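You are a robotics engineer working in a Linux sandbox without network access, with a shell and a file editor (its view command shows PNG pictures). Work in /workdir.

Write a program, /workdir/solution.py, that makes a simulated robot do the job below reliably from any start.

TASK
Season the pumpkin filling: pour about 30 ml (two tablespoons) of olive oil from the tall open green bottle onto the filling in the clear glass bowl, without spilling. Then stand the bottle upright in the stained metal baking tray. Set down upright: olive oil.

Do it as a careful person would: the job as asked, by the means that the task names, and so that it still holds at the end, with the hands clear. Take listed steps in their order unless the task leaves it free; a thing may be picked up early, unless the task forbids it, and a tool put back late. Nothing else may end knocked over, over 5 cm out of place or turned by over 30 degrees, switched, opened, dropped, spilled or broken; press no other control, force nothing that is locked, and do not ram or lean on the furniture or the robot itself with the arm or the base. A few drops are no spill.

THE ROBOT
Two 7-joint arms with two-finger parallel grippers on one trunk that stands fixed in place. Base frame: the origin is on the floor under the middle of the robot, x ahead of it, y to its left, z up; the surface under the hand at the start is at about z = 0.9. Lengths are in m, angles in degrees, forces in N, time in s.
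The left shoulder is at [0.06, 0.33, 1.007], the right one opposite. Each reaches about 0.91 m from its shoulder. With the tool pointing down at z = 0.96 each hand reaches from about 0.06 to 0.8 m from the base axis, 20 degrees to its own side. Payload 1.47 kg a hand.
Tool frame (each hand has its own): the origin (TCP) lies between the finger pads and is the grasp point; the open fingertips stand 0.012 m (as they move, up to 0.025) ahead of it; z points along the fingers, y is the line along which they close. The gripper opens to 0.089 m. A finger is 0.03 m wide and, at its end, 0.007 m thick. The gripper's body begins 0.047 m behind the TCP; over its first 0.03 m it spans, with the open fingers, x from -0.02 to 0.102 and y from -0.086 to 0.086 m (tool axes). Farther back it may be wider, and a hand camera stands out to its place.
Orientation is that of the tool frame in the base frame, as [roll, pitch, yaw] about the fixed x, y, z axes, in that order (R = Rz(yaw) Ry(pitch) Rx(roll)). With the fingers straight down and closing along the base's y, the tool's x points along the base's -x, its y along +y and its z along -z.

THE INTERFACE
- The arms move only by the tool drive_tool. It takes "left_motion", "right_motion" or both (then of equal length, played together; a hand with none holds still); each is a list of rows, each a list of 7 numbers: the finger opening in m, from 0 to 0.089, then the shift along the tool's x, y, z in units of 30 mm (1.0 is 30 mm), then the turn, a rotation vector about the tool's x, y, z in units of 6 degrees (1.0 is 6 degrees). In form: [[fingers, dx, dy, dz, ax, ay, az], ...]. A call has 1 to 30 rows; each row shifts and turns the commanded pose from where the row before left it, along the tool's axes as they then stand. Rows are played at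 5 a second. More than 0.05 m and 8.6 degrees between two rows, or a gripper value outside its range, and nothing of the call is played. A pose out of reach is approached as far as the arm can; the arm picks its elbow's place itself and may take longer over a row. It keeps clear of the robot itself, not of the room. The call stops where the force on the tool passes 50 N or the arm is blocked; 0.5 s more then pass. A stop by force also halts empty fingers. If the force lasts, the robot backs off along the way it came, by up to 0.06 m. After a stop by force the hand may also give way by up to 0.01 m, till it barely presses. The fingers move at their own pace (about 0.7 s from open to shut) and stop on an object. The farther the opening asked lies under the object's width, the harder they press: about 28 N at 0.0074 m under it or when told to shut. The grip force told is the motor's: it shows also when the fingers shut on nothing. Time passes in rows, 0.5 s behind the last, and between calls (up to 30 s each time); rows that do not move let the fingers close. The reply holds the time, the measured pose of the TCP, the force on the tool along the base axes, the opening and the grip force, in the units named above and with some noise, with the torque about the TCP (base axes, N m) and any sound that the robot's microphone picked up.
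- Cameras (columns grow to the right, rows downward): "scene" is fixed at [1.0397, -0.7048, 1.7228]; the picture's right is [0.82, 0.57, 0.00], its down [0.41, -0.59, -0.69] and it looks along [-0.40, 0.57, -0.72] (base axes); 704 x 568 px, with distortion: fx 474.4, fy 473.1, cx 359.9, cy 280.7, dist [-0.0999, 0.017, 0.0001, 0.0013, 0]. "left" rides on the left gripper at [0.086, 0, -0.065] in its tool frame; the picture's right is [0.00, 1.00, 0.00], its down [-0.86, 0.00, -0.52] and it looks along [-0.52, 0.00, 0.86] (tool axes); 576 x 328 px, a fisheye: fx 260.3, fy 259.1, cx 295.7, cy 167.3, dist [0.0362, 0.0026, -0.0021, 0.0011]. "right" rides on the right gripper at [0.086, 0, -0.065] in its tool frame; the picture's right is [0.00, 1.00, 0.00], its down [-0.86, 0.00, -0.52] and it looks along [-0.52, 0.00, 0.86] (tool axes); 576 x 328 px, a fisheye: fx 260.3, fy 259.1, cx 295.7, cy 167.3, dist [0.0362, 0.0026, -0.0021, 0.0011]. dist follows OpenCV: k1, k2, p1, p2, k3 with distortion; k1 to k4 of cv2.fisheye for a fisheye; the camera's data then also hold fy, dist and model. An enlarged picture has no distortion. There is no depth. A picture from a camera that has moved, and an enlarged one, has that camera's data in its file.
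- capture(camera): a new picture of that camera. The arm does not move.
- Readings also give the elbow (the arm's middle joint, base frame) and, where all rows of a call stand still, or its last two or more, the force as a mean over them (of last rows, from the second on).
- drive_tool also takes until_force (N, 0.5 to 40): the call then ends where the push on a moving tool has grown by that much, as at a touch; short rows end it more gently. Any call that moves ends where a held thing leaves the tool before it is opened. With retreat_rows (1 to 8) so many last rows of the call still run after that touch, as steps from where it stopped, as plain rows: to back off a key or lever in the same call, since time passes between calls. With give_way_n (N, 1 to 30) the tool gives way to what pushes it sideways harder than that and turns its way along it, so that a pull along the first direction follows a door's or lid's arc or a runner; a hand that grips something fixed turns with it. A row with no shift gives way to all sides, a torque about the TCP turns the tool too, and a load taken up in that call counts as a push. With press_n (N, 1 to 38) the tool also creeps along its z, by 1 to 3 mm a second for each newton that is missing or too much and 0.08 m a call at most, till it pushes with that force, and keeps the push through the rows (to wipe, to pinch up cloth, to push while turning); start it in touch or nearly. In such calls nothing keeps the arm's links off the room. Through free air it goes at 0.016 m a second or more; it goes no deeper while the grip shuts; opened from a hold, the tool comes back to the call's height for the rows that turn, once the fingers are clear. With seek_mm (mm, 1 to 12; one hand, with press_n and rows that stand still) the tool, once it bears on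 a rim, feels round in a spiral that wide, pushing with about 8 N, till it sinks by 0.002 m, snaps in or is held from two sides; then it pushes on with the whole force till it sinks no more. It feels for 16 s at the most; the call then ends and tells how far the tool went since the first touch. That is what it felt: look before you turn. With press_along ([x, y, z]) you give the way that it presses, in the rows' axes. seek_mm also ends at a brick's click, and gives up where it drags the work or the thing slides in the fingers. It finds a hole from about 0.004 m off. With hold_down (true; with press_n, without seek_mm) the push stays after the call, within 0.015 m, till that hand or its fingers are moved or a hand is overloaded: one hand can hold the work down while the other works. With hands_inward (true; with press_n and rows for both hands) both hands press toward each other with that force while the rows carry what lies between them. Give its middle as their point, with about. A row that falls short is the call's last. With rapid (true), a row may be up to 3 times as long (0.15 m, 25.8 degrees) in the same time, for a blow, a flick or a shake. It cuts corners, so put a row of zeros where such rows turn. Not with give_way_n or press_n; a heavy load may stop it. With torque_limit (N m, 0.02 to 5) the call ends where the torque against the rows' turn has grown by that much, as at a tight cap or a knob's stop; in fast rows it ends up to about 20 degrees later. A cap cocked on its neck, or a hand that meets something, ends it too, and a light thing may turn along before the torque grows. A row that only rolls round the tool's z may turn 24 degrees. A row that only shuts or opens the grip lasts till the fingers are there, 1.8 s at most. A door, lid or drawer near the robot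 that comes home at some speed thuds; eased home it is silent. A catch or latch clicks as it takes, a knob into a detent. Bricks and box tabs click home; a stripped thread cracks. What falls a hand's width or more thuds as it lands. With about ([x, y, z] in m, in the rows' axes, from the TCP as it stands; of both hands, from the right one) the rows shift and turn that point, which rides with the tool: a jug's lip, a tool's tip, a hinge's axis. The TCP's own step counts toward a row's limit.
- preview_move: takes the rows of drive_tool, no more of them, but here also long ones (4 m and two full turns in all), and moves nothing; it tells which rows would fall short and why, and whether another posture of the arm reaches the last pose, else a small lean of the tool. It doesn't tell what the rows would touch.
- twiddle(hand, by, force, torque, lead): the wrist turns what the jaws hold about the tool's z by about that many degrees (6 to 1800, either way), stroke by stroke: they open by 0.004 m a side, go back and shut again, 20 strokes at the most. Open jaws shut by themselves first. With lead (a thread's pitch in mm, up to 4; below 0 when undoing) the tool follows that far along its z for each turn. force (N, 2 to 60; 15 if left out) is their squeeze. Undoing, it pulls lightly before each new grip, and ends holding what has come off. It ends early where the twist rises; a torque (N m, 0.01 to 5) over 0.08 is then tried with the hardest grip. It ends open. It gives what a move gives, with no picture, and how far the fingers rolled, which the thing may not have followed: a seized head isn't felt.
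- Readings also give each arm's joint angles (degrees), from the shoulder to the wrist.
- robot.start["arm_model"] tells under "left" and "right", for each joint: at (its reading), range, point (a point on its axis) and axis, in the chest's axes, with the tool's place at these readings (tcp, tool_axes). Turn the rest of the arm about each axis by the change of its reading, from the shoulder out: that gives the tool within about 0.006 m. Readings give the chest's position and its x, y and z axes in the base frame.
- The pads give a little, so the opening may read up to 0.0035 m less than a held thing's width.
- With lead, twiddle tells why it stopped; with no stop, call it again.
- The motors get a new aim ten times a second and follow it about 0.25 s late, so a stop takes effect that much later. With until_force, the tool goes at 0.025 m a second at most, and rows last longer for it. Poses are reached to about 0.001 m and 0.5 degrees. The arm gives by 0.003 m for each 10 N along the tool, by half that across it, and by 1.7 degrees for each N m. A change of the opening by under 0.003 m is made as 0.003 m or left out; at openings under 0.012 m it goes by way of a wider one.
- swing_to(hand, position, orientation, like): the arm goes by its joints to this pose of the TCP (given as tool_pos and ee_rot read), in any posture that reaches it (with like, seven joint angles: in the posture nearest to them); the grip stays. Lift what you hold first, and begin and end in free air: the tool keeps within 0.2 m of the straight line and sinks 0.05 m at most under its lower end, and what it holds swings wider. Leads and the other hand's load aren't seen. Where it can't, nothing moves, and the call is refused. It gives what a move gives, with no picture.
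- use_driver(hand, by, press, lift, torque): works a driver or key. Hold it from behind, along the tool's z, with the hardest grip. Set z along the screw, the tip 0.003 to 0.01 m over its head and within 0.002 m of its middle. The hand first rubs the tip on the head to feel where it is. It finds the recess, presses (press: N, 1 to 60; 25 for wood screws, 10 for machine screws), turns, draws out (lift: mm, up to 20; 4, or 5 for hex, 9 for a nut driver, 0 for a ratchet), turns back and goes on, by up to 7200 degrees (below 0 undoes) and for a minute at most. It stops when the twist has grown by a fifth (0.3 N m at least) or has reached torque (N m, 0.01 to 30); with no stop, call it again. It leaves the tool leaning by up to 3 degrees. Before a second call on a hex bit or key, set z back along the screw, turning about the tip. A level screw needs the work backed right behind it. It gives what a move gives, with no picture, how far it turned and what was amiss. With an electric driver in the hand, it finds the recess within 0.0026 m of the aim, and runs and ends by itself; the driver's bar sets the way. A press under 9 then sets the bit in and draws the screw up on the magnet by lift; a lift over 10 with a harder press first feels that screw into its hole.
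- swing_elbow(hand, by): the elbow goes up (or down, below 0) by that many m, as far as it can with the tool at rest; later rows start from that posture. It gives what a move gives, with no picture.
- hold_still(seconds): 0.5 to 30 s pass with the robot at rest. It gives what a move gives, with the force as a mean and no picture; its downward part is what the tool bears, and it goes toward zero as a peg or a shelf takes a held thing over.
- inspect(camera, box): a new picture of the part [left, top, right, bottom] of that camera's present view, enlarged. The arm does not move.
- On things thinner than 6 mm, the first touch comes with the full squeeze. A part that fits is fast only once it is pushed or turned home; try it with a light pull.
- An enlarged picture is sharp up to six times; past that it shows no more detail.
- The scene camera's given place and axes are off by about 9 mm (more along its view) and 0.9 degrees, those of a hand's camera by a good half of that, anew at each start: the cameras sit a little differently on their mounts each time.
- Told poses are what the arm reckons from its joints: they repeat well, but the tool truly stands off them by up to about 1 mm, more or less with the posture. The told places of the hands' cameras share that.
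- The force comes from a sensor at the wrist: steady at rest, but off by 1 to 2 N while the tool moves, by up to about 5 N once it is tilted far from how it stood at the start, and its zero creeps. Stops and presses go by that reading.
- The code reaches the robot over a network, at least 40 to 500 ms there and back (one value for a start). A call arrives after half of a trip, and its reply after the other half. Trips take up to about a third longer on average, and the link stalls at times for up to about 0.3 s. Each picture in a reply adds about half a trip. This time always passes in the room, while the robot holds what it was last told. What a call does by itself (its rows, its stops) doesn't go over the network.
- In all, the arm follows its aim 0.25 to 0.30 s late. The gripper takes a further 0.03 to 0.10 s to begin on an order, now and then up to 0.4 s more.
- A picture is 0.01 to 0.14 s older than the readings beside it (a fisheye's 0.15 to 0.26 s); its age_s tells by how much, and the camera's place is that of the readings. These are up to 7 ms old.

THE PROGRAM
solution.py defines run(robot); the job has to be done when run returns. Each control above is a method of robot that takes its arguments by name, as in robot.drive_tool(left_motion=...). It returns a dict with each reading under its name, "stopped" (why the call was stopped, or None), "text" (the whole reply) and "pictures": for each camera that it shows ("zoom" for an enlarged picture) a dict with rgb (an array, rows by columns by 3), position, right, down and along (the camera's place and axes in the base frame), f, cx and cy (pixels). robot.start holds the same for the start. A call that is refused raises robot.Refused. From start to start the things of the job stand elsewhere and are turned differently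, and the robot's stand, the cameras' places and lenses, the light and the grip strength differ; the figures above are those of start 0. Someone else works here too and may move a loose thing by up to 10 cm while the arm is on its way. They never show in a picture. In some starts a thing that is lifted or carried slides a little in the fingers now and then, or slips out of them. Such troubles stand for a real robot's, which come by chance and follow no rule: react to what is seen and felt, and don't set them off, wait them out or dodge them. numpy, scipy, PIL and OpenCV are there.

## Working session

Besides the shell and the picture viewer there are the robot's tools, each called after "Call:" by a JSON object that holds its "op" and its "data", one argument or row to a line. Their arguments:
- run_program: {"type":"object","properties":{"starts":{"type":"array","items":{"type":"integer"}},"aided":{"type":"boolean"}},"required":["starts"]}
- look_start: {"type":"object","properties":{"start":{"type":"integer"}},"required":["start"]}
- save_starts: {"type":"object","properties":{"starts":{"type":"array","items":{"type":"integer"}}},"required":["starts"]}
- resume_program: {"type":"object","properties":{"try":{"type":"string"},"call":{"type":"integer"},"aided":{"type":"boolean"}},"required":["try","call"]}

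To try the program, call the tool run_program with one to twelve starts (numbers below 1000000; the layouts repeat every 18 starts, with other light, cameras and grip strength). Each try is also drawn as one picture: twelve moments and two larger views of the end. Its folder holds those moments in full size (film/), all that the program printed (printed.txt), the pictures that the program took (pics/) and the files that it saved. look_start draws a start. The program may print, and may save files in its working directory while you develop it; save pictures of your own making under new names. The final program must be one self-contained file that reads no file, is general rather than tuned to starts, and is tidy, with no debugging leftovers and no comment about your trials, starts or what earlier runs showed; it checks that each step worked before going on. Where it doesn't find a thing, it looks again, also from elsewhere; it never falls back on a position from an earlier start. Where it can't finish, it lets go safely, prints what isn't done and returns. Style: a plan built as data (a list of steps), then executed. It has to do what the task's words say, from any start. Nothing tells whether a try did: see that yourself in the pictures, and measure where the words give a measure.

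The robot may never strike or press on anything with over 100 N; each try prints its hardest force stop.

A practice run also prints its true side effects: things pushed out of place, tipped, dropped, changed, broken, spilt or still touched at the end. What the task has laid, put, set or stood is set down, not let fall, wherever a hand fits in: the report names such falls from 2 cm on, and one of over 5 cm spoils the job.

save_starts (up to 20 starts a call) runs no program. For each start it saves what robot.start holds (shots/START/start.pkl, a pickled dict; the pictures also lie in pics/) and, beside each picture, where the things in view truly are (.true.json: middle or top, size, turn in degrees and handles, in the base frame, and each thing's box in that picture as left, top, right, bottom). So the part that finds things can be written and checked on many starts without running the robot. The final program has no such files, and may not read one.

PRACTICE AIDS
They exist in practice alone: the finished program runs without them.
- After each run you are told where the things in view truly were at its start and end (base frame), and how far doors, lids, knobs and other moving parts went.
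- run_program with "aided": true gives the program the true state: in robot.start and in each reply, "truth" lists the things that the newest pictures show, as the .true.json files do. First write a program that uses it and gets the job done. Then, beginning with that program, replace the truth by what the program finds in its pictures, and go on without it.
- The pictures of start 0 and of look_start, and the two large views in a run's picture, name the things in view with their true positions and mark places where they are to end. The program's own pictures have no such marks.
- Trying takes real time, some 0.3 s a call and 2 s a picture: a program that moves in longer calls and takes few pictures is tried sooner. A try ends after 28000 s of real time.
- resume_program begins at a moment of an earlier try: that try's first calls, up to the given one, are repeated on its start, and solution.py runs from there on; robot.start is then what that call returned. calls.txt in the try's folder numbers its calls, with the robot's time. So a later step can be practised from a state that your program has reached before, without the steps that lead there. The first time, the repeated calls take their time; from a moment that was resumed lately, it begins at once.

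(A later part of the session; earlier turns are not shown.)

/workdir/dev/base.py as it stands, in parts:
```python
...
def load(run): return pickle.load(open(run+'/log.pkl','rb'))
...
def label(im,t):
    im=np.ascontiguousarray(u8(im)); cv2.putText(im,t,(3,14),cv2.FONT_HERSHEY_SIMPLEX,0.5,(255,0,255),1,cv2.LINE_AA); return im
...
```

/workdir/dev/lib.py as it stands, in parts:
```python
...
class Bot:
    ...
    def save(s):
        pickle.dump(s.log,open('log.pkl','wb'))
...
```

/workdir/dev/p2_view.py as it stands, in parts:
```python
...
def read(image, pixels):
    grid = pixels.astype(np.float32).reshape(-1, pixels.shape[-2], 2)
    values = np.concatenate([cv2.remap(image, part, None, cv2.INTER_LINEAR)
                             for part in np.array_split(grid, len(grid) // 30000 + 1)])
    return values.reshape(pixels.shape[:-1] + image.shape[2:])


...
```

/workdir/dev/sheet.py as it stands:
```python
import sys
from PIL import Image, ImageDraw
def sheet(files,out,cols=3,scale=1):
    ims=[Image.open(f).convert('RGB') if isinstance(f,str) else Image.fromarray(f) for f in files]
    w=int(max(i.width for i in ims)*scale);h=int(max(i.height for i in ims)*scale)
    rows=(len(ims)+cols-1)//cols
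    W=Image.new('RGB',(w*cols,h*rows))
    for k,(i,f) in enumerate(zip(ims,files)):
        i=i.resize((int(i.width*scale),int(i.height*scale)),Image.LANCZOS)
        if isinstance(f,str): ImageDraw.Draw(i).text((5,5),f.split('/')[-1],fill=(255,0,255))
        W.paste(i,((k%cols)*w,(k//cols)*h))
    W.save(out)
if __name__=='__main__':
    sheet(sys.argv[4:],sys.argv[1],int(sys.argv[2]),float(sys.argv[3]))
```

```bash
cd /workdir/dev; cat p2_view.py p4_gauge.py; cat base.py; cat t3.py; cat hand_data.py
```

```text
# ---------------------------------------------------------------- pictures

class View:
    """A picture, with its camera's geometry and the balls that cover the robot at that moment."""

    def __init__(self, picture, robot_balls=()):
        self.rgb = np.asarray(picture["rgb"], np.float32)
        self.eye = np.array(picture["position"], float)
        self.axes = np.array([picture[name] for name in ("right", "down", "along")], float)
        self.focal = np.array([picture["f"], picture.get("fy", picture["f"])], float)
        self.centre = np.array([picture["cx"], picture["cy"]], float)
        self.fisheye = picture.get("model") == "fisheye"
        self.distortion = picture.get("dist", [0.0] * 5)
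        self.size = np.array(self.rgb.shape[1::-1])
        self.robot_balls = robot_balls

    def project(self, points):
        """Pixels (column, row) of points; those behind the camera land far outside the picture."""
        x, y, z = np.moveaxis((np.asarray(points, float) - self.eye) @ self.axes.T, -1, 0)
        if self.fisheye:
            radius = np.maximum(np.hypot(x, y), 1e-9)
            angle = np.arctan2(radius, z)
            scale = angle * np.polyval([*self.distortion[::-1], 1.0], angle ** 2) / radius
            flat, valid = np.stack([x * scale, y * scale], -1), angle < 1.05
        else:
            k1, k2, p1, p2, k3 = self.distortion
            x, y = x / np.maximum(z, 1e-6), y / np.maximum(z, 1e-6)
            square = x * x + y * y
            scale = np.polyval([k3, k2, k1, 1.0], square)
            flat = np.stack([x * scale + 2 * p1 * x * y + p2 * (square + 2 * x * x),
                             y * scale + 2 * p2 * x * y + p1 * (square + 2 * y * y)], -1)
            valid = square < 2.0
        return np.where(valid[..., None], flat * self.focal + self.centre, -1000.0)

    def sample(self, image, points):
        """An image of this view's size, read at points; zero outside the picture."""
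        return read(image, self.project(points))

    def slopes(self, blur):
        """How the logarithm of the brightness changes along the columns and the rows, per width of blur."""
        smooth = cv2.GaussianBlur(np.log(self.rgb.sum(2) + 30), (0, 0), blur)
        return np.dstack(np.gradient(smooth)[::-1]) * np.float32(blur)

    def edges(self, slopes, outline):
        """At each point of an outline that runs clockwise in the picture: how much brighter it is outside."""
        pixels = self.project(outline)
        along, slope = np.gradient(pixels, axis=-2), read(slopes, pixels)
        return (slope[..., 0] * along[..., 1] - slope[..., 1] * along[..., 0]) / (np.linalg.norm(along, axis=-1) + 1e-9)


def read(image, pixels):
    grid = pixels.astype(np.float32).reshape(-1, pixels.shape[-2], 2)
    values = np.concatenate([cv2.remap(image, part, None, cv2.INTER_LINEAR)
                             for part in np.array_split(grid, len(grid) // 30000 + 1)])
    return values.reshape(pixels.shape[:-1] + image.shape[2:])


def search(score, centre, reach, step):
    """The best of a grid of candidates about a centre, and its score. score takes many candidates at once."""
    ticks = [np.arange(-round(far / gap), round(far / gap) + 1) * gap for far, gap, _ in np.broadcast(reach, step, centre)]
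    grid = centre + np.stack(np.meshgrid(*ticks, indexing="ij"), -1).reshape(-1, len(ticks))
    scores = np.concatenate([score(part) for part in np.array_split(grid, len(grid) // 1000 + 1)])
    return grid[scores.argmax()], scores.max()


def polyline(corners, spacing):
    """Points along straight lines between corners."""
    corners = np.array(corners, float)
    return np.vstack([np.linspace(a, b, int(np.linalg.norm(b - a) / spacing) + 2)[1:-1] for a, b in zip(corners, corners[1:])])


FINGER_EDGE = polyline([[0.015, -0.0537, -0.018], [0.015, -0.052, 0.011], [0.015, -0.0445, 0.011],
                        [-0.0145, -0.0445, 0.011], [-0.0145, -0.0445, -0.02]], 0.0015)
FINGER_EDGES = np.stack([FINGER_EDGE, FINGER_EDGE[::-1] * [1, -1, 1]])


class Mount:
    """How far a hand's camera sits from its told place (tool axes), judged by where it sees the open fingers.

    The brightest value that each pixel has ever had shows the dark fingers on a light ground.
    """

    def __init__(self, picture):
        self.brightest, self.offset = np.asarray(picture["rgb"]), np.zeros(3)

    def learn(self, picture, pose):
        self.brightest = np.maximum(self.brightest, picture["rgb"])
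        view, offset = View({**picture, "rgb": self.brightest}), np.zeros(3)
        for blur, reach, step in ((3.0, 0.02, 0.002), (1.5, 0.003, 0.0006), (1.0, 0.0006, 0.0002)):
            slopes = view.slopes(blur)

            def score(offsets):
                outlines = pose[0] + (FINGER_EDGES - offsets[:, None, None]) @ pose[1].T
                return np.clip(view.edges(slopes, outlines), -0.05, 0.15).mean((1, 2))

            offset, sharpness = search(score, offset, reach, step)
        if sharpness > 0.09:
            self.offset = offset


# ---------------------------------------------------------------- the bottle in the hand

def flat_half(heights):
    """Half the width of the bottle's flat faces; its sections are squares with rounded corners."""
    return (BOTTLE_HALF - BOTTLE_CORNER) * np.interp(heights, SHOULDER_HEIGHTS, SHOULDER_WIDTHS)


def shoulder_outline(eyes):
    """The bottle's left and right edge, as offsets (tool axes) from eyes that are given from its bottom's middle."""
    heights = np.stack([np.arange(0.16, 0.245, 0.0015)] * 2)
    heights[1] = heights[1, ::-1]
    side, flat = np.array([[-1.0], [1.0]]), flat_half(heights)
    eye_up, eye_side, eye_ahead = eyes.T[:, :, None, None]
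    aside, ahead = side * flat - eye_side, -flat - eye_ahead
    taper = 1.35 * (flat_half(heights + 0.001) - flat_half(heights - 0.001)) / 0.002
    bearing = np.arctan2(aside, ahead) + side * np.arcsin((BOTTLE_CORNER + taper * (eye_up - heights)) / np.hypot(aside, ahead))
    return np.stack([heights - eye_up, aside + side * BOTTLE_CORNER * np.cos(bearing),
                     ahead - side * BOTTLE_CORNER * np.sin(bearing)], -1)


def fit_shoulder(view, axes, guess, reach):
    """Where the camera is, seen from the held bottle, and how well the bottle's outline shows there."""
    eye = guess
    for blur, span, step in ((2.0, reach, (0.001, 0.0005, 0.0005)), (1.2, 0.001, 0.0002)):
        slopes = view.slopes(blur)

        def score(eyes):
            sides = np.tanh(view.edges(slopes, view.eye + shoulder_outline(eyes) @ axes.T) / CLIP).mean(2)
            return sides.mean(1) * (1-MINW) + sides.min(1) * MINW

        eye, sharpness = search(score, eye, span, step)
    return eye, sharpness
CLIP=0.05; MINW=0.3
import pickle,json,time,sys,glob,os
for _f in sorted(glob.glob('/workdir/dev/p[0-4]_*.py')): exec(compile(open(_f).read(),_f,'exec'))
from sheet import sheet
def euler(e): return Rotation.from_euler('xyz',e,degrees=True).as_matrix()
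def tr(r,name):
    t=[t for t in r.get('truth',[]) if t['name']==name]
    return t[0] if t else None
def u8(a): return np.clip(a,0,255).astype(np.uint8)
def load(run): return pickle.load(open(run+'/log.pkl','rb'))
def pose_of(now,h): return np.array(now[h+'_tool_pos']),euler(now[h+'_ee_rot'])
def runs(pat='006'): return sorted(glob.glob(f'/workdir/runs/{pat}_start*'),key=lambda r:(r.split('/')[-1][:3],int(r.split('start')[-1])))
def short(run): return run.split('/')[-1].replace('_start','/')
def pic(l): return list(l[3]['pictures'].values())[0]
def label(im,t):
    im=np.ascontiguousarray(u8(im)); cv2.putText(im,t,(3,14),cv2.FONT_HERSHEY_SIMPLEX,0.5,(255,0,255),1,cv2.LINE_AA); return im
from PIL import Image
def mounts(run):
    f=run+'/mounts.pkl'
    if not os.path.exists(f):
        L=load(run); res={}
        for h in HANDS:
            m=Mount({'rgb':np.array(Image.open(f'{run}/pics/000_{h}.png').convert('RGB'))})
            ls=[l for l in L if l[0]=='capture' and l[2]['camera']==h and l[4][h+'_finger_gap']>0.087][:4]
            for l in ls[:-1]: m.brightest=np.maximum(m.brightest,pic(l)['rgb'])
            if ls: m.learn(pic(ls[-1]),pose_of(ls[-1][4],h))
            res[h]=m.offset
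        pickle.dump(res,open(f.replace('/runs/','/dev/cache_').replace('/mounts','_mounts'),'wb')); return res
def mounts_c(run):
    f='/workdir/dev/cache_'+run.split('/')[-1]+'_mounts.pkl'
    return pickle.load(open(f,'rb')) if os.path.exists(f) else mounts(run)
_M={}
def models():
    if not _M:
        d=pickle.load(open('/workdir/shots/0/start.pkl','rb')); _M.update({h:ArmModel(d,h) for h in HANDS})
    return _M
def view_of(run,l):
    c=l[2]['camera']; M=models()
    balls=[np.column_stack(M[h].balls(np.radians(l[4][h+'_joint angles']))) for h in HANDS]
    v=View(pic(l),np.vstack([a[:11] if h==c else a for h,a in zip(HANDS,balls)]))
    if c!='scene': v.eye=v.eye+pose_of(l[4],c)[1]@mounts_c(run)[c]
    return v
exec(open('base.py').read())
D=pickle.load(open('inhand.pkl','rb'))
CLIP=float(sys.argv[1]); MINW=float(sys.argv[2]); last=None; errs=[]
t0=time.time()
for d in D:
    v=View(d['pic']); held=0.144-d['rel'][0]
    if d['run']!=last or d['tag']==['grip_bottle']:
        nom=np.array([held+0.086,0,-0.065])+d['off']
        e,s=fit_shoulder(v,d['pose'][1],nom,(0.004,0.005,0.006)); e0,h0,ec=e,held,e
        if len(sys.argv)>3: print('\n',d['run'],((e-nom)*1000).round(1),round(s,2),end=' | ')
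    else:
        e,s=fit_shoulder(v,d['pose'][1],np.r_[e0[0]+0.025,e0[1:]],(0.03,0.0015,0.0015))
        err=(e-e0-[held-h0,0,0])*1000; errs.append(err)
        if len(sys.argv)>3: print(f'{(held-h0)*1000:.0f}:{err[0]:.1f},{err[1]:.1f},{err[2]:.1f}({s:.2f})',end=' ')
    last=d['run']; d['eye']=e
print('\n',np.abs(errs).mean(0).round(2),np.abs(errs).max(0).round(2),time.time()-t0)
pickle.dump(D,open('inhand2.pkl','wb'))
exec(open('base.py').read())
def inhand(pats=('003','005','006','007','008')):
    D=[]
    for pat in pats:
      for r in runs(pat):
        if not os.path.exists(r+'/log.pkl'): continue
        for i,l in enumerate(load(r)):
            if l[0]!='capture' or l[2]['camera']=='scene': continue
            h=l[2]['camera']; t=tr(l[3],'olive oil bottle')
            if t is None or l[4][h+'_finger_gap']>0.075: continue
            p,R=pose_of(l[4],h); rel=R.T@(np.array(t['centre'])-p)
            if abs(rel[2])>0.02 or t['tilt']>15: continue
            D.append(dict(run=short(r),i=i,tag=l[1],pic=pic(l),pose=(p,R),rel=rel,truth=t,off=mounts_c(r)[h],hand=h,time=l[4]['time']))
    return D
if __name__=='__main__':
    D=inhand(); pickle.dump(D,open('inhand.pkl','wb')); print(len(D))
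    print(sorted({d['truth']['tilt'] for d in D}), np.abs([d['rel'][1:] for d in D]).max(0))
```

```bash
cd /workdir/dev; cat p5_job.py; cat aid1.py
```

```text
# ---------------------------------------------------------------- the robot's controls

class Hardware:
    """The robot's controls, in terms of poses."""

    def __init__(self, robot):
        self.robot, self.now = robot, dict(robot.start)
        self.models = {hand: ArmModel(robot.start, hand) for hand in HANDS}
        self.openings = dict.fromkeys(HANDS, OPEN)

    def call(self, control, **arguments):
        try:
            reply = getattr(self.robot, control)(**arguments)
        except self.robot.Refused as refusal:
            raise Trouble(f"{control} was refused: {refusal}") from refusal
        self.now.update(reply)
        return reply

    def pose(self, hand):
        angles = self.now[f"{hand}_ee_rot"]
        return np.array(self.now[f"{hand}_tool_pos"]), Rotation.from_euler("xyz", angles, degrees=True).as_matrix()

    def joints(self, hand):
        return np.radians(self.now[f"{hand}_joint angles"])

    def balls(self, hand):
        return self.models[hand].balls(self.joints(hand))

    def drive(self, hand, poses, **options):
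        """Drive through poses, one a row. Gives the reason if it was stopped."""
        rows = [[self.openings[hand], *(a[1].T @ (b[0] - a[0]) / ROW_SHIFT).tolist(),
                 *(a[1].T @ turn_between(a[1], b[1]) / ROW_TURN).tolist()]
                for a, b in zip([self.pose(hand)] + poses, poses)]
        for first in range(0, len(rows), ROWS_A_CALL):
            reply = self.call("drive_tool", **{f"{hand}_motion": rows[first:first + ROWS_A_CALL]}, **options)
            if reply["stopped"]:
                return reply["stopped"]
        return None

    def follow(self, hand, poses):
        """Drive through poses in free air, and make sure that the hand arrived."""
        stopped = self.drive(hand, poses)
        if stopped or not alike(self.pose(hand), poses[-1], 0.008, 3.0):
            raise Trouble(f"the {hand} hand did not arrive ({stopped or 'out of reach'})")

    def move(self, hand, goals, step=0.025, angle=6.0):
        self.follow(hand, through(self.pose(hand), goals, step=step, angle=angle))

    def swing(self, hand, goal):
        """Go straight to a set of joint angles, in stages that are too short to stray."""
        start = self.joints(hand)
        stages = int(np.abs(goal - start).max() / np.radians(60)) + 1
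        for joints in np.linspace(start, goal, stages + 1)[1:]:
            tcp, axes = self.models[hand].forward(joints)[:2]
            with warnings.catch_warnings():
                warnings.simplefilter("ignore")  # Level hands lie at the roll-pitch-yaw singularity.
                angles = Rotation.from_matrix(axes).as_euler("xyz", degrees=True)
            reply = self.call("swing_to", hand=hand, position=tcp.tolist(), orientation=angles.tolist(),
                              like=np.degrees(joints).tolist())
            if reply["stopped"]:
                raise Trouble(f"the {hand} arm was stopped ({reply['stopped']})")

    def fingers(self, hand, opening):
        """Open or shut the fingers. Gives the gap that is left between them."""
        self.openings[hand] = opening
        self.drive(hand, [self.pose(hand)])
        return self.now[f"{hand}_finger_gap"]

    def upward_force(self, hand):
        return self.call("hold_still", seconds=0.6)[f"{hand}_mean force"][2]

    def look(self, camera):
        return View(self.call("capture", camera=camera)["pictures"][camera], self.hiding(camera))

    def zoom(self, camera, view, point, radius):
        """An enlarged picture of a ball-shaped place, from a camera that has not moved since it took view."""
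        middle = view.project(point)
        half = view.focal[0] * radius / np.linalg.norm(point - view.eye)
        box = np.concatenate([np.clip(middle - half, 0, view.size - 20), np.clip(middle + half, 20, view.size)])
        reply = self.call("inspect", camera=camera, box=[int(edge) for edge in box])
        return View(reply["pictures"]["zoom"], self.hiding(camera))

    def hiding(self, camera):
        """The balls of the robot that may hide something from a camera."""
        balls = [np.column_stack(self.balls(hand)) for hand in HANDS]
        return np.vstack([arm[:11] if hand == camera else arm for hand, arm in zip(HANDS, balls)])


# ---------------------------------------------------------------- the job

class Job:
    """What is known and what has been done so far."""

    def __init__(self, robot):
        self.arms = Hardware(robot)
        self.bottle = self.bowl = self.tray = None
        self.grasp = None
        self.watching = {}
        self.hand_is = "away"
        self.tare = 0.0
        self.gauge = None
        self.held_at = GRIP_HEIGHT
        self.trail = []
        self.station = None
        self.poured = 0.0
        self.onset_error = 0.0
        self.pulses = 0

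    @property
    def hand(self):
        return self.grasp.hand

    @property
    def idle(self):
        return HANDS[1 - HANDS.index(self.hand)]

    def arm(self, **things):
        """The working arm's model, what it has to keep clear of, and its joints."""
        return self.arms.models[self.hand], Room(self.arms.balls(self.idle), self.bowl, **things), self.arms.joints(self.hand)


def look_over_table(job):
    arms = job.arms
    for eye, target in WATCH_POSTS:
        for hand, side in zip(HANDS, (-1, 1)):
            tcp, axes = arms.pose(hand)
            arms.move(hand, [(at(tcp, max(tcp[2], WATCH_HEIGHT)), axes), watch_pose(np.multiply(eye, (1, side, 1)), target)])
            job.watching[hand] = arms.joints(hand)
        views = {camera: arms.look(camera) for camera in CAMERAS}
        bottle, bowl, tray = (find(list(views.values())) for find in (find_bottle, find_bowl, find_tray))
        if bottle is not None:
            closer = [arms.zoom(hand, views[hand], at(bottle.xy, TABLE_Z + 0.11), 0.16) for hand in HANDS]
            bottle = find_bottle(closer, bottle)
        missing = [name for name, thing in (("bottle", bottle), ("bowl", bowl), ("tray", tray)) if thing is None]
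        if not missing:
            job.bottle, job.bowl, job.tray = bottle, bowl, tray
            return
    raise Trouble(f"no {' and no '.join(missing)} in sight")


def reach_over_bottle(job):
    joints = {hand: job.arms.joints(hand) for hand in HANDS}
    grasp = plan_grasp(job.arms.models, joints, job.bottle.xy, job.bottle.yaw, job.bowl, job.tray, liking(job.bottle))
    if grasp is None:
        raise Trouble("neither arm has room to take the bottle")
    job.grasp, job.hand_is = grasp, "above"
    job.arms.swing(job.hand, grasp.hover)


def line_up(job):
    """Bring the open hand square behind the bottle, looking anew after every larger move."""
    arms, grasp = job.arms, job.grasp
    for _ in range(5):
        bottle = find_bottle([arms.look(job.hand)], job.bottle)
        if bottle is None:
            raise Trouble("the bottle is no longer in front of the hand")
        job.bottle, here = bottle, arms.pose(job.hand)
        azimuth = grasp.azimuth + wrap(bottle.yaw + grasp.skew - grasp.azimuth, 90)
        hover, near, around = grasp_poses(bottle.xy, azimuth, grasp.standoff)
        route = [hover, near] if job.hand_is == "above" else [near]
        model, room, joints = job.arm(bottle=bottle.xy)
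        least, joints = rehearse(model, room, joints, through(here, route))
        entry, lifted = rehearse_entry(model, room, joints, near, around)
        if min(least, entry) <= 0 or not plan_pour(model, replace(room, bottle=None, held_at=GRIP_HEIGHT), lifted, job.tray, enough=0):
            raise Trouble("the bottle now stands awkwardly for this grasp")
        job.hand_is = "behind"
        arms.move(job.hand, route)
        if alike(here, near, 0.015, 6.0):
            return
    raise Trouble("the bottle does not stay in one place")


def grip_bottle(job):
    arms = job.arms
    tcp, axes = arms.pose(job.hand)
    job.hand_is = "around"
    arms.move(job.hand, [(tcp + job.grasp.standoff * axes[:, 2], axes)], step=0.015)
    job.tare = arms.upward_force(job.hand)
    gap = arms.fingers(job.hand, SHUT)
    if not 2 * BOTTLE_HALF - 0.006 < gap < 2 * BOTTLE_HALF + 0.012:
        raise Trouble(f"the fingers shut to {1000 * gap:.0f} mm, which is not the bottle's width")
    job.gauge = Gauge(arms.look(job.hand), arms.pose(job.hand))
    job.held_at = arms.pose(job.hand)[0][2] - TABLE_Z


def weigh(job):
    return job.tare - job.arms.upward_force(job.hand)


def check_hold(job, slide_limit):
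    """Feel and see how the upright bottle hangs in the fingers. Gives what the gauge reads."""
    arms = job.arms
    weight = weigh(job)
    reading = job.gauge.read(arms.look(job.hand), arms.pose(job.hand))
    if reading is not None:
        job.held_at = reading.held_at
    if weight < LEAST_WEIGHT or reading is None:
        raise Trouble("the bottle has slipped from the grip")
    if job.held_at > GRIP_HEIGHT + slide_limit:
        raise Trouble(f"the bottle has slid {1000 * (job.held_at - GRIP_HEIGHT):.0f} mm down in the fingers")
    return reading


def carry(job, route):
    """Take the upright bottle along a level route, just over the things on the table."""
    tcp, axes = job.arms.pose(job.hand)
    height = TABLE_Z + CARRY_GAP + job.held_at
    job.arms.move(job.hand, [(at(place, height), turned) for place, turned in [(tcp, axes)] + route], step=0.02, angle=5)


def lift_bottle(job):
    job.hand_is = "holding"
    job.trail = [job.arms.pose(job.hand)]
    tcp, axes = job.trail[0]
    job.arms.move(job.hand, [(tcp + CARRY_GAP * UP, axes)], step=0.01)
    check_hold(job, LIFT_SLIDE)


def carry_to_bowl(job):
    for _ in range(4):
        plan = plan_pour(*job.arm(held_at=job.held_at), job.tray)
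        if plan is None:
            raise Trouble("there is no room to pour with this grasp")
        route, job.station = plan[1], plan[2:]
        job.trail += route
        carry(job, route)
        bowl = find_bowl([job.arms.look(camera) for camera in ("scene", job.idle)])
        if bowl is None:
            raise Trouble("the bowl is not to be seen")
        moved, job.bowl = np.linalg.norm(bowl - job.bowl) > BOWL_MOVED, bowl
        if not moved:
            return
    raise Trouble("the bowl does not stay in one place")


def tip_bottle(job, tilt):
    """Tip the bottle over the bowl for a moment and right it again. Gives the tilt that it reached."""
    arms = job.arms

    def poses(tilts):
        return [pour_pose(job.bowl, *job.station, angle, job.held_at) for angle in tilts]

    def tilted():
        return np.degrees(np.arccos(arms.pose(job.hand)[1][2, 0]))

    try:
        arms.move(job.hand, poses([0]))
        arms.follow(job.hand, poses([*np.linspace(0, tilt - 10, 15)[1:], tilt - 6]))
        arms.follow(job.hand, poses([tilt - 3, tilt]))
        reached = tilted()
        arms.drive(job.hand, [arms.pose(job.hand)] * DWELL_ROWS + poses([reached - 3, *np.linspace(reached - 8, 0, 15)]))
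    finally:
        if tilted() > 3:
            arms.follow(job.hand, poses(np.linspace(tilted(), 0, 16)[1:]))
    return reached


def pour(job):
    """Pour in short goes, reading the oil's level after each, until the amount is right."""
    before = check_hold(job, CARRY_SLIDE)
    while job.poured < POUR_ML - POUR_SLACK:
        if job.pulses >= MOST_PULSES:
            raise Trouble("the oil does not come out as it should")
        wanted = (POUR_ML - job.poured) * (1.0 if job.poured else FIRST_SHARE)
        onset = onset_tilt(before.level)
        reached = tip_bottle(job, onset + job.onset_error + wanted / ML_PER_DEGREE)
        job.pulses += 1
        after = check_hold(job, np.inf)
        amount = oil_volume(before.level) - oil_volume(after.level)
        job.poured += amount
        job.onset_error = reached - onset - amount / ML_PER_DEGREE
        print(f"tipped to {reached:.1f} degrees: {amount:.1f} ml, {job.poured:.1f} ml in all")
        before = after


def carry_to_tray(job):
    for _ in range(4):
        job.tray = find_tray([job.arms.look(camera) for camera in ("scene", job.idle)])
        if job.tray is None:
            raise Trouble("the tray is not to be seen")
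        if well_inside(job.tray, job.arms.pose(job.hand)[0], 0.09):
            return
        plan = plan_set_down(*job.arm(held_at=job.held_at), job.tray)
        if plan is None:
            raise Trouble("the tray is out of reach with this grasp")
        job.trail += plan[1]
        carry(job, plan[1])
    raise Trouble("the tray does not stay in one place")


def lower_bottle(job):
    """Lower the bottle slowly until what lies under it takes its weight."""
    arms = job.arms
    for _ in range(3):
        if weigh(job) < LEAST_WEIGHT:
            return
        tcp, axes = arms.pose(job.hand)
        lowest = at(tcp, TABLE_Z + GRIP_HEIGHT - 0.008)
        arms.drive(job.hand, line((tcp, axes), (lowest, axes), step=0.005), until_force=4)
    if weigh(job) >= LEAST_WEIGHT:
        raise Trouble("nothing takes the bottle's weight")


def let_go(job):
    """Open the fingers and draw them back from the standing bottle."""
    arms = job.arms
    if arms.fingers(job.hand, OPEN) < OPEN - 0.01:
        raise Trouble("the fingers do not open")
    job.hand_is = "around"
    tcp, axes = arms.pose(job.hand)
    job.bottle = replace(job.bottle, xy=tcp[:2], yaw=azimuth_of(axes))
    arms.move(job.hand, [(tcp - job.grasp.standoff * axes[:, 2], axes)], step=0.015)
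    job.hand_is = "behind"


def check_result(job):
    bottle = find_bottle([job.arms.look(job.hand)], job.bottle)
    if bottle is None or not well_inside(job.tray, bottle.xy, 0.06):
        raise Trouble("the bottle is not seen standing in the tray")


def release(job):
    """Stand a held bottle back where it was taken from, and get the fingers off it."""
    if job.hand_is == "holding":
        if len(job.trail) > 1:
            carry(job, job.trail[-2::-1])
            job.trail = job.trail[:1]
        lower_bottle(job)
    if job.hand_is in ("holding", "around"):
        let_go(job)


def withdraw(job):
    """Take the working arm back to where it watches the table from."""
    release(job)
    if job.hand_is == "behind":
        tcp, axes = job.arms.pose(job.hand)
        job.arms.drive(job.hand, line((tcp, axes), grasp_poses(tcp + job.grasp.standoff * axes[:, 2], azimuth_of(axes), job.grasp.standoff)[0]))
        job.hand_is = "above"
    if job.hand_is == "above":
        job.arms.swing(job.hand, job.watching[job.hand])
        job.hand_is = "away"


@dataclass(frozen=True)
class Step:
    """One step of the plan; if it fails, remedy is run and the plan goes on from the step resume."""
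    name: str
    action: object
    remedy: object
    resume: object


PLAN = [
    Step("find the bottle, the bowl and the tray", look_over_table, withdraw, look_over_table),
    Step("reach over the bottle", reach_over_bottle, withdraw, look_over_table),
    Step("line up with the bottle", line_up, withdraw, look_over_table),
    Step("grip the bottle", grip_bottle, release, line_up),
    Step("lift the bottle", lift_bottle, release, line_up),
    Step("carry the bottle to the bowl", carry_to_bowl, release, line_up),
    Step("pour the oil onto the filling", pour, release, line_up),
    Step("carry the bottle to the tray", carry_to_tray, release, line_up),
    Step("set the bottle down in the tray", lower_bottle, release, line_up),
    Step("let go of the bottle", let_go, release, check_result),
    Step("see that the bottle stands in the tray", check_result, withdraw, look_over_table),
]


def run(robot):
    job, index, setbacks = Job(robot), 0, 0
    while index < len(PLAN):
        step = PLAN[index]
        try:
            step.action(job)
            index += 1
        except Trouble as trouble:
            print(f"Could not {step.name}: {trouble}.")
            setbacks += 1
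            try:
                step.remedy(job)
            except Trouble as further:
                print(f"Could not recover: {further}.")
                break
            if setbacks > MOST_SETBACKS:
                break
            index = [other.action for other in PLAN].index(step.resume)
    if index < len(PLAN):
        print("Not done: " + "; ".join(step.name for step in PLAN[index:]) + ".")
    else:
        print(f"Done: about {job.poured:.0f} ml poured, and the bottle stands in the tray.")


# ================= aided data collection
import pickle
LOG=[]; TRUTH={}; MODE={}
_call=Hardware.call
def _logged(self,control,**a):
    r=_call(self,control,**a)
    import inspect as I
    tag=[f.function for f in I.stack(0) if f.function in {s.action.__name__ for s in PLAN}|{'release','withdraw','tip_bottle','extra'}]
    for t in r.get('truth',[]):
        old=TRUTH.get(t['name']); TRUTH[t['name']]=t
        k='centre' if 'centre' in t else 'top'
        if old and np.linalg.norm(np.subtract(t[k],old[k])[:2])>0.008 and not (t['name'].startswith('olive') and JOB[0].hand_is=='holding'):
            print('MOVED',t['name'],old[k],t[k],old['yaw'],t['yaw'],tag,self.now['time'])
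    LOG.append((control,tag,a,r,{k:v for k,v in self.now.items() if k not in('pictures','text')},dict(TRUTH),JOB[0].grasp and JOB[0].hand))
    return r
Hardware.call=_logged
JOB=[]
_init=Job.__init__
def _jinit(self,robot):
    _init(self,robot); JOB.append(self)
    for t in robot.start['truth']: TRUTH[t['name']]=t
Job.__init__=_jinit
@dataclass(frozen=True)
class Bottle:
    xy: np.ndarray
    yaw: float
def find_bottle(views,near=None):
    t=TRUTH['olive oil bottle']
    return Bottle(np.array(t['centre'][:2]),t['yaw']) if t['tilt']<5 else None
def find_bowl(views): return np.array(TRUTH['glass mixing bowl']['centre'][:2])
def find_tray(views): return np.array(TRUTH['baking tray']['top'][:2]),TRUTH['baking tray']['yaw']
def liking(b):
    def like(g):
        label=abs(wrap(g.azimuth-b.yaw,180))>45
        return (1.0 if label==MODE['label'] else 0.4)*(1.0 if g.hand==MODE['hand'] else 0.8)
    return like
@dataclass
class Reading:
    held_at: float
    level: float
class Gauge:
    def __init__(s,view,pose): pass
    def read(s,v,pose):
        p,R=pose; t=TRUTH['olive oil bottle']
        held=0.144-(R.T@(np.array(t['centre'])-p))[0]
        h=np.arange(0.2,0.115,-0.0005); y=np.arange(-0.0135,0.0136,0.001)[:27]
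        im=v.sample(v.rgb,p+(h[:,None,None]-held)*R[:,0]+y[None,:,None]*R[:,1]+0.028*R[:,2])
        g=np.log(im.sum(2)+10).reshape(len(h),3,9).mean(2)
        sc=np.array([(g[i-6:i-1].mean(0)-np.percentile(g[i+1:],85,axis=0)).min() for i in range(6,len(h)-6)])
        ok=np.flatnonzero(sc>min(0.2,0.8*sc.max()))
        return Reading(held,h[6+(ok[0] if len(ok) else sc.argmax())]+0.003)
def onset_tilt(L): return np.interp(L,[0.11,0.15,0.18,0.19,0.2],[89.1,85.8,83.2,82,80.5])
def extra(job):
    a=job.arms; p=a.pose(job.hand)[0]+0.025*UP
    for c in ('scene',job.idle):
        v=[View(l[3]['pictures'][c]) for l in LOG if l[0]=='capture' and l[2]['camera']==c][-1]
        a.zoom(c,v,p,0.085)
def pour2(job):
    b=check_hold(job,CARRY_SLIDE); extra(job); t0=onset_tilt(b.level)
    print('level',round(b.level,4),'held',round(b.held_at,4),job.hand,'rel az',round(wrap(job.grasp.azimuth-job.bottle.yaw)),job.station)
    for e in (0.8,2.0,3.2):
        r=tip_bottle(job,t0+e); a=check_hold(job,1)
        print('tilt',round(r,2),'level',round(a.level,4),'held',round(a.held_at,4))
    extra(job)
PLAN[6]=Step(PLAN[6].name,pour2,release,line_up)
_run=run
def run(robot):
    k=int(abs(robot.start['pictures']['scene']['f'])*10)
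    MODE.update(label=k%2==1,hand='left' if k%6<2 else 'right'); print(MODE)
    try: _run(robot)
    finally: pickle.dump(LOG,open('log.pkl','wb'))
```

```bash
cd /workdir/dev; cat sheet.py; cat sil2.py; cat onset.py; cat > v1.py <<'E'
exec(open('base.py').read())
D=pickle.load(open('inhand.pkl','rb'))
seen=[];ims=[]
for d in D:
    if d['run'] not in seen and 'pour2' in d['tag']:
        seen.append(d['run']); ims.append(label(d['pic']['rgb'],d['run']))
rows=[np.hstack(ims[i:i+3]+[np.zeros_like(ims[0])]*(3-len(ims[i:i+3]))) for i in range(0,len(ims),3)]
Image.fromarray(np.vstack(rows)).save('/tmp/a.png'); print(len(ims))
E
python v1.py; python t3.py 0.08 0.3 v
```

```text
import sys
from PIL import Image, ImageDraw
def sheet(files,out,cols=3,scale=1):
    ims=[Image.open(f).convert('RGB') if isinstance(f,str) else Image.fromarray(f) for f in files]
    w=int(max(i.width for i in ims)*scale);h=int(max(i.height for i in ims)*scale)
    rows=(len(ims)+cols-1)//cols
    W=Image.new('RGB',(w*cols,h*rows))
    for k,(i,f) in enumerate(zip(ims,files)):
        i=i.resize((int(i.width*scale),int(i.height*scale)),Image.LANCZOS)
        if isinstance(f,str): ImageDraw.Draw(i).text((5,5),f.split('/')[-1],fill=(255,0,255))
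        W.paste(i,((k%cols)*w,(k//cols)*h))
    W.save(out)
if __name__=='__main__':
    sheet(sys.argv[4:],sys.argv[1],int(sys.argv[2]),float(sys.argv[3]))
exec(open('base.py').read())
from scipy.optimize import least_squares
from scipy.interpolate import PchipInterpolator
D=pickle.load(open('inhand.pkl','rb'))
D=[d for d in D if d['run']!='005/58' or d['i']<30]
KN=np.arange(0.18,0.2451,0.005)
HS=np.arange(0.155,0.25,0.001)
SIDE=np.array([-1,1.])[:,None]
def sil(eye,P):
    t=np.interp(HS,KN,np.r_[0,P[3:]]); w0,r0,rn=P[:3]
    w=w0+(rn-w0)*t; r=r0+(rn-r0)*t; a=w-r
    e=eye[...,None,None,:]
    lat=SIDE*a-e[...,1]; dep=-a-e[...,2]
    lean=np.gradient(1.35*a+r,HS)*(e[...,0]-HS)
    ang=np.arctan2(lat,dep)+SIDE*np.arcsin((r+lean)/np.hypot(lat,dep))
    return np.stack([np.broadcast_to(HS-e[...,0],ang.shape),lat+SIDE*r*np.cos(ang),dep-SIDE*r*np.sin(ang)],-1)
def pix(d,eye,rot,P): return d['v'].project(d['v'].eye+sil(eye,P)@(d['pose'][1]@turn(rot)).T)
def trace(d,px,reach):
    o=np.arange(-reach,reach+.01,0.25)
    g=px[:,:,None]+o[:,None]*[1,0]*SIDE[...,None,None]
    s=read(d['E'],g)*SIDE[...,None]
    s=gaussian_filter1d(s,1,axis=1)
    k=s.argmax(2); ok=(k>0)&(k<len(o)-1)&(s.max(2)>0.025)&(px[...,1]>3)&(px[...,1]<300)
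    return px+(o[k]*SIDE)[...,None]*[1,0],ok
if __name__=='__main__':
    for d in D:
        d['v']=View(d['pic']); d['E']=d['v'].slopes(1.0)[...,0].copy()
        d['nom']=np.array([0.144-d['rel'][0]+0.086,-d['rel'][1],-0.065-d['rel'][2]])+d['off']
    RUN=sorted({d['run'] for d in D}); X={r:np.zeros(6) for r in RUN}
    P=np.r_[0.031,0.014,0.0132,0,0,0.01,0.08,0.225,0.385,0.545,0.72,0.89,0.985,1,1,1]
    def res(d,x,P,pts,ok):
        px=pix(d,d['nom']+x[:3]*1e-3+d.get('e',0),np.radians(x[3:]),P); t=np.gradient(px,axis=1); t/=np.linalg.norm(t,axis=-1,keepdims=True)+1e-9
        q=px-pts; return ((q[...,0]*t[...,1]-q[...,1]*t[...,0]))[ok]
    for it,reach in enumerate((12,8,6,4,3,3,2.5,2.5)):
        for d in D:
            x=X[d['run']]; d['tr']=trace(d,pix(d,d['nom']+x[:3]*1e-3+d.get('e',0),np.radians(x[3:]),P),reach)
        for r in RUN:
            ds=[d for d in D if d['run']==r]
            X[r]=least_squares(lambda x:np.concatenate([res(d,x,P,*d['tr']) for d in ds]+[np.repeat(x/np.r_[[1.5]*3,[.5]*3]*0.5,40)]),X[r],loss='soft_l1',f_scale=0.7).x
        if it>1:
          for d in D:
            def f(e): d['e']=e*1e-3; return np.r_[res(d,X[d['run']],P,*d['tr']),np.repeat(e/0.5*0.4,8)]
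            d['e']=least_squares(f,np.zeros(3),loss='soft_l1',f_scale=0.7).x*1e-3
        sc=np.r_[1e-3,1e-3,1e-3,[0.05]*13]
        o=least_squares(lambda y:np.concatenate([res(d,X[d['run']],P+y*sc,*d['tr']) for d in D]+[y*3]),np.zeros(16),loss='soft_l1',f_scale=0.7,max_nfev=8); P=P+o.x*sc
        print(it,len(o.fun),np.median(np.abs(o.fun)).round(2),P.round(4).tolist(),flush=True)
    for r in RUN: print(r,X[r].round(1),np.abs([d['e'] for d in D if d['run']==r]).max(0).round(4)*1000)
    pickle.dump((P,X,[d['e'] for d in D]),open('sil2.pkl','wb'))
    out=[];last=None
    for d in D:
        if d['run']==last or (d['tag']!=['pour2'] and d['run'][:3]=='006'): continue
        last=d['run']; x=X[last]; px=pix(d,d['nom']+x[:3]*1e-3+d['e'],np.radians(x[3:]),P)[:,::-1]
        for s in (0,1):
            q=cv2.resize(px[s].astype(np.float32),(2,420),interpolation=cv2.INTER_LINEAR)
            im=u8(255*(read(d['v'].rgb,q[:,None]+np.arange(-12,12,1/3)[None,:,None]*[1,0])/255)**0.7); im[::6,36]=(255,0,0); out.append(label(im[60:],d['run'][4:]))
    sheet(out,'../pics/t1.png',26,1)
import numpy as np
from scipy.optimize import brentq
def model(w=0.0275,rc=0.006,z0=0.008,z1=0.192,z2=0.232,rn=0.0095):
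    z=np.arange(z0+0.0005,0.288,0.001); y=np.arange(-0.03,0.03,0.00025)+0.000125
    t=np.clip((z-z1)/(z2-z1),0,1); W=(w+(rn-w)*t)[:,None]; C=(rc+(rn-rc)*t)[:,None]
    e=np.abs(y)[None]-(W-C)
    chord=np.where(e<0,2*W,2*(W-C+np.sqrt(np.maximum(C**2-e**2,0)))*(e<C))
    dv=chord*0.001*0.00025*1e6
    V=lambda L:np.interp(L,z+0.0005,np.cumsum(dv.sum(1)))
    def ret(th,h0):
        s,c=np.sin(np.radians(th)),np.cos(np.radians(th))
        H=(z[:,None]-0.288)*c+(y[None]+rn)*s
        return (dv*np.clip((h0-H)/0.0005+0.5,0,1)).sum()
    return V,ret
if __name__=='__main__':
    V,ret=model()
    h0=brentq(lambda h:ret(85.5,h)-V(0.1533),-0.01,0.03); print(h0,V(0.1533))
    for L in np.arange(0.11,0.205,0.01): print(round(L,3),round(V(L)),round(brentq(lambda a:ret(a,h0)-V(L),40,100),2))
11

 003/4 [ 0.4  0.8 -5.8] 0.43 | 24:10.3,-0.5,1.6(0.49) 29:0.1,-1.5,2.5(0.73) 
 005/58 [-1.2  0.9 -0.6] 0.63 | -0:0.1,0.2,0.0(0.62) -0:0.1,0.2,0.0(0.62) -1:0.5,0.2,0.0(0.62) -0:0.0,0.2,-0.2(0.63) -0:0.1,0.2,0.0(0.62) -1:0.3,0.2,-0.2(0.63) -1:0.4,0.2,0.0(0.61) -0:0.1,0.2,0.0(0.62) -0:0.2,0.0,-0.1(0.61) -0:0.1,0.2,0.0(0.62) -1:0.4,0.2,-0.2(0.62) -0:0.3,0.0,0.0(0.63) 0:-0.3,0.4,0.0(0.62) -0:0.2,0.2,0.0(0.63) 0:-0.3,0.2,-0.2(0.63) 
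 006/18 [ 1.   1.1 -4.3] 0.48 | -0:52.2,-1.4,0.6(0.48) 0:-0.2,-1.9,2.3(0.64) 0:0.2,-1.7,2.5(0.66) 1:-0.2,-1.7,2.5(0.65) 1:-0.2,-1.7,2.5(0.66) 
 006/19 [-2.2  0.   0. ] 0.39 | 0:-0.1,0.0,0.0(0.44) 7:-0.2,0.3,-0.7(0.49) 6:0.5,0.5,-0.6(0.48) 6:0.5,0.3,-0.5(0.50) 6:0.1,0.5,-0.7(0.48) 
 006/20 [-1.   0.8 -0.3] 0.47 | 42:0.8,0.2,-2.1(0.52) 
 006/20 [-1.   0.8 -0.3] 0.46 | 45:1.6,-0.2,-2.5(0.48) 
 006/20 [-1.2  0.8 -0.7] 0.47 | -0:0.3,-0.2,0.2(0.47) -0:0.3,0.0,0.2(0.47) 4:-0.1,0.5,0.0(0.46) 7:0.6,0.5,-0.2(0.49) 19:-0.0,0.5,-0.5(0.53) 
 006/21 [ 0.4  1.3 -1.7] 0.55 | 1:-0.5,0.1,0.1(0.56) -0:0.2,0.0,0.2(0.57) 6:-0.1,-0.3,0.0(0.61) 10:0.1,0.0,-0.1(0.59) 10:-0.1,0.0,-0.1(0.58) 
 006/23 [-1.8  1.2 -2. ] 0.48 | -0:2.2,0.3,0.3(0.45) 0:1.8,1.9,-1.7(0.40) 0:-0.3,0.2,0.0(0.46) -0:-0.1,0.2,-0.2(0.47) 0:1.5,1.9,-1.7(0.40) 
 006/24 [-0.8 -1.7 -0.5] 0.47 | 0:0.1,-0.2,0.0(0.47) 0:0.5,0.0,0.4(0.38) 0:0.5,0.0,0.4(0.37) -0:37.4,0.9,-1.9(0.36) -0:45.4,0.3,-1.3(0.41) 
 006/25 [-0.4  0.  -3.2] 0.62 | 1:-0.7,0.2,-0.2(0.57) 0:-0.2,0.2,-0.1(0.62) 1:-1.0,0.3,-0.2(0.61) 0:-0.2,0.3,0.0(0.61) 0:-0.1,0.3,0.0(0.61) 
 006/26 [-0.8 -1.3 -3. ] 0.43 | -0:0.0,0.0,0.0(0.35) 12:-0.0,-0.1,-0.6(0.51) 12:-0.4,-0.3,-0.8(0.44) 15:-0.3,-0.3,-0.8(0.48) 19:-0.3,-0.1,-0.9(0.54) 
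 006/28 [-1.6 -1.5 -1.2] 0.46 | -0:0.8,-0.2,0.5(0.45) 0:1.0,-0.2,0.2(0.42) -0:33.1,-0.9,-2.3(0.39) -0:1.9,-0.3,0.3(0.41) 1:0.6,-0.3,0.3(0.39) 
 006/29 [-0.4  1.8 -0.3] 0.48 | -0:0.7,-0.2,0.0(0.53) 1:-0.3,-0.5,-0.5(0.48) 1:-0.7,-0.5,-0.7(0.46) 1:-0.5,-0.5,-0.7(0.43) 0:-0.2,-0.5,-0.7(0.44) 
 006/30 [-3.  -0.3 -2. ] 0.56 | 0:-0.2,-1.0,-0.4(0.53) -0:-0.2,-0.8,-0.6(0.52) -0:-0.2,-0.8,-0.5(0.47) -0:-0.0,-1.0,-0.5(0.46) 0:-0.2,-0.8,-0.4(0.47) 
 [2.79 0.46 0.6 ] [52.2  1.9  2.5] 9.123992681503296
```

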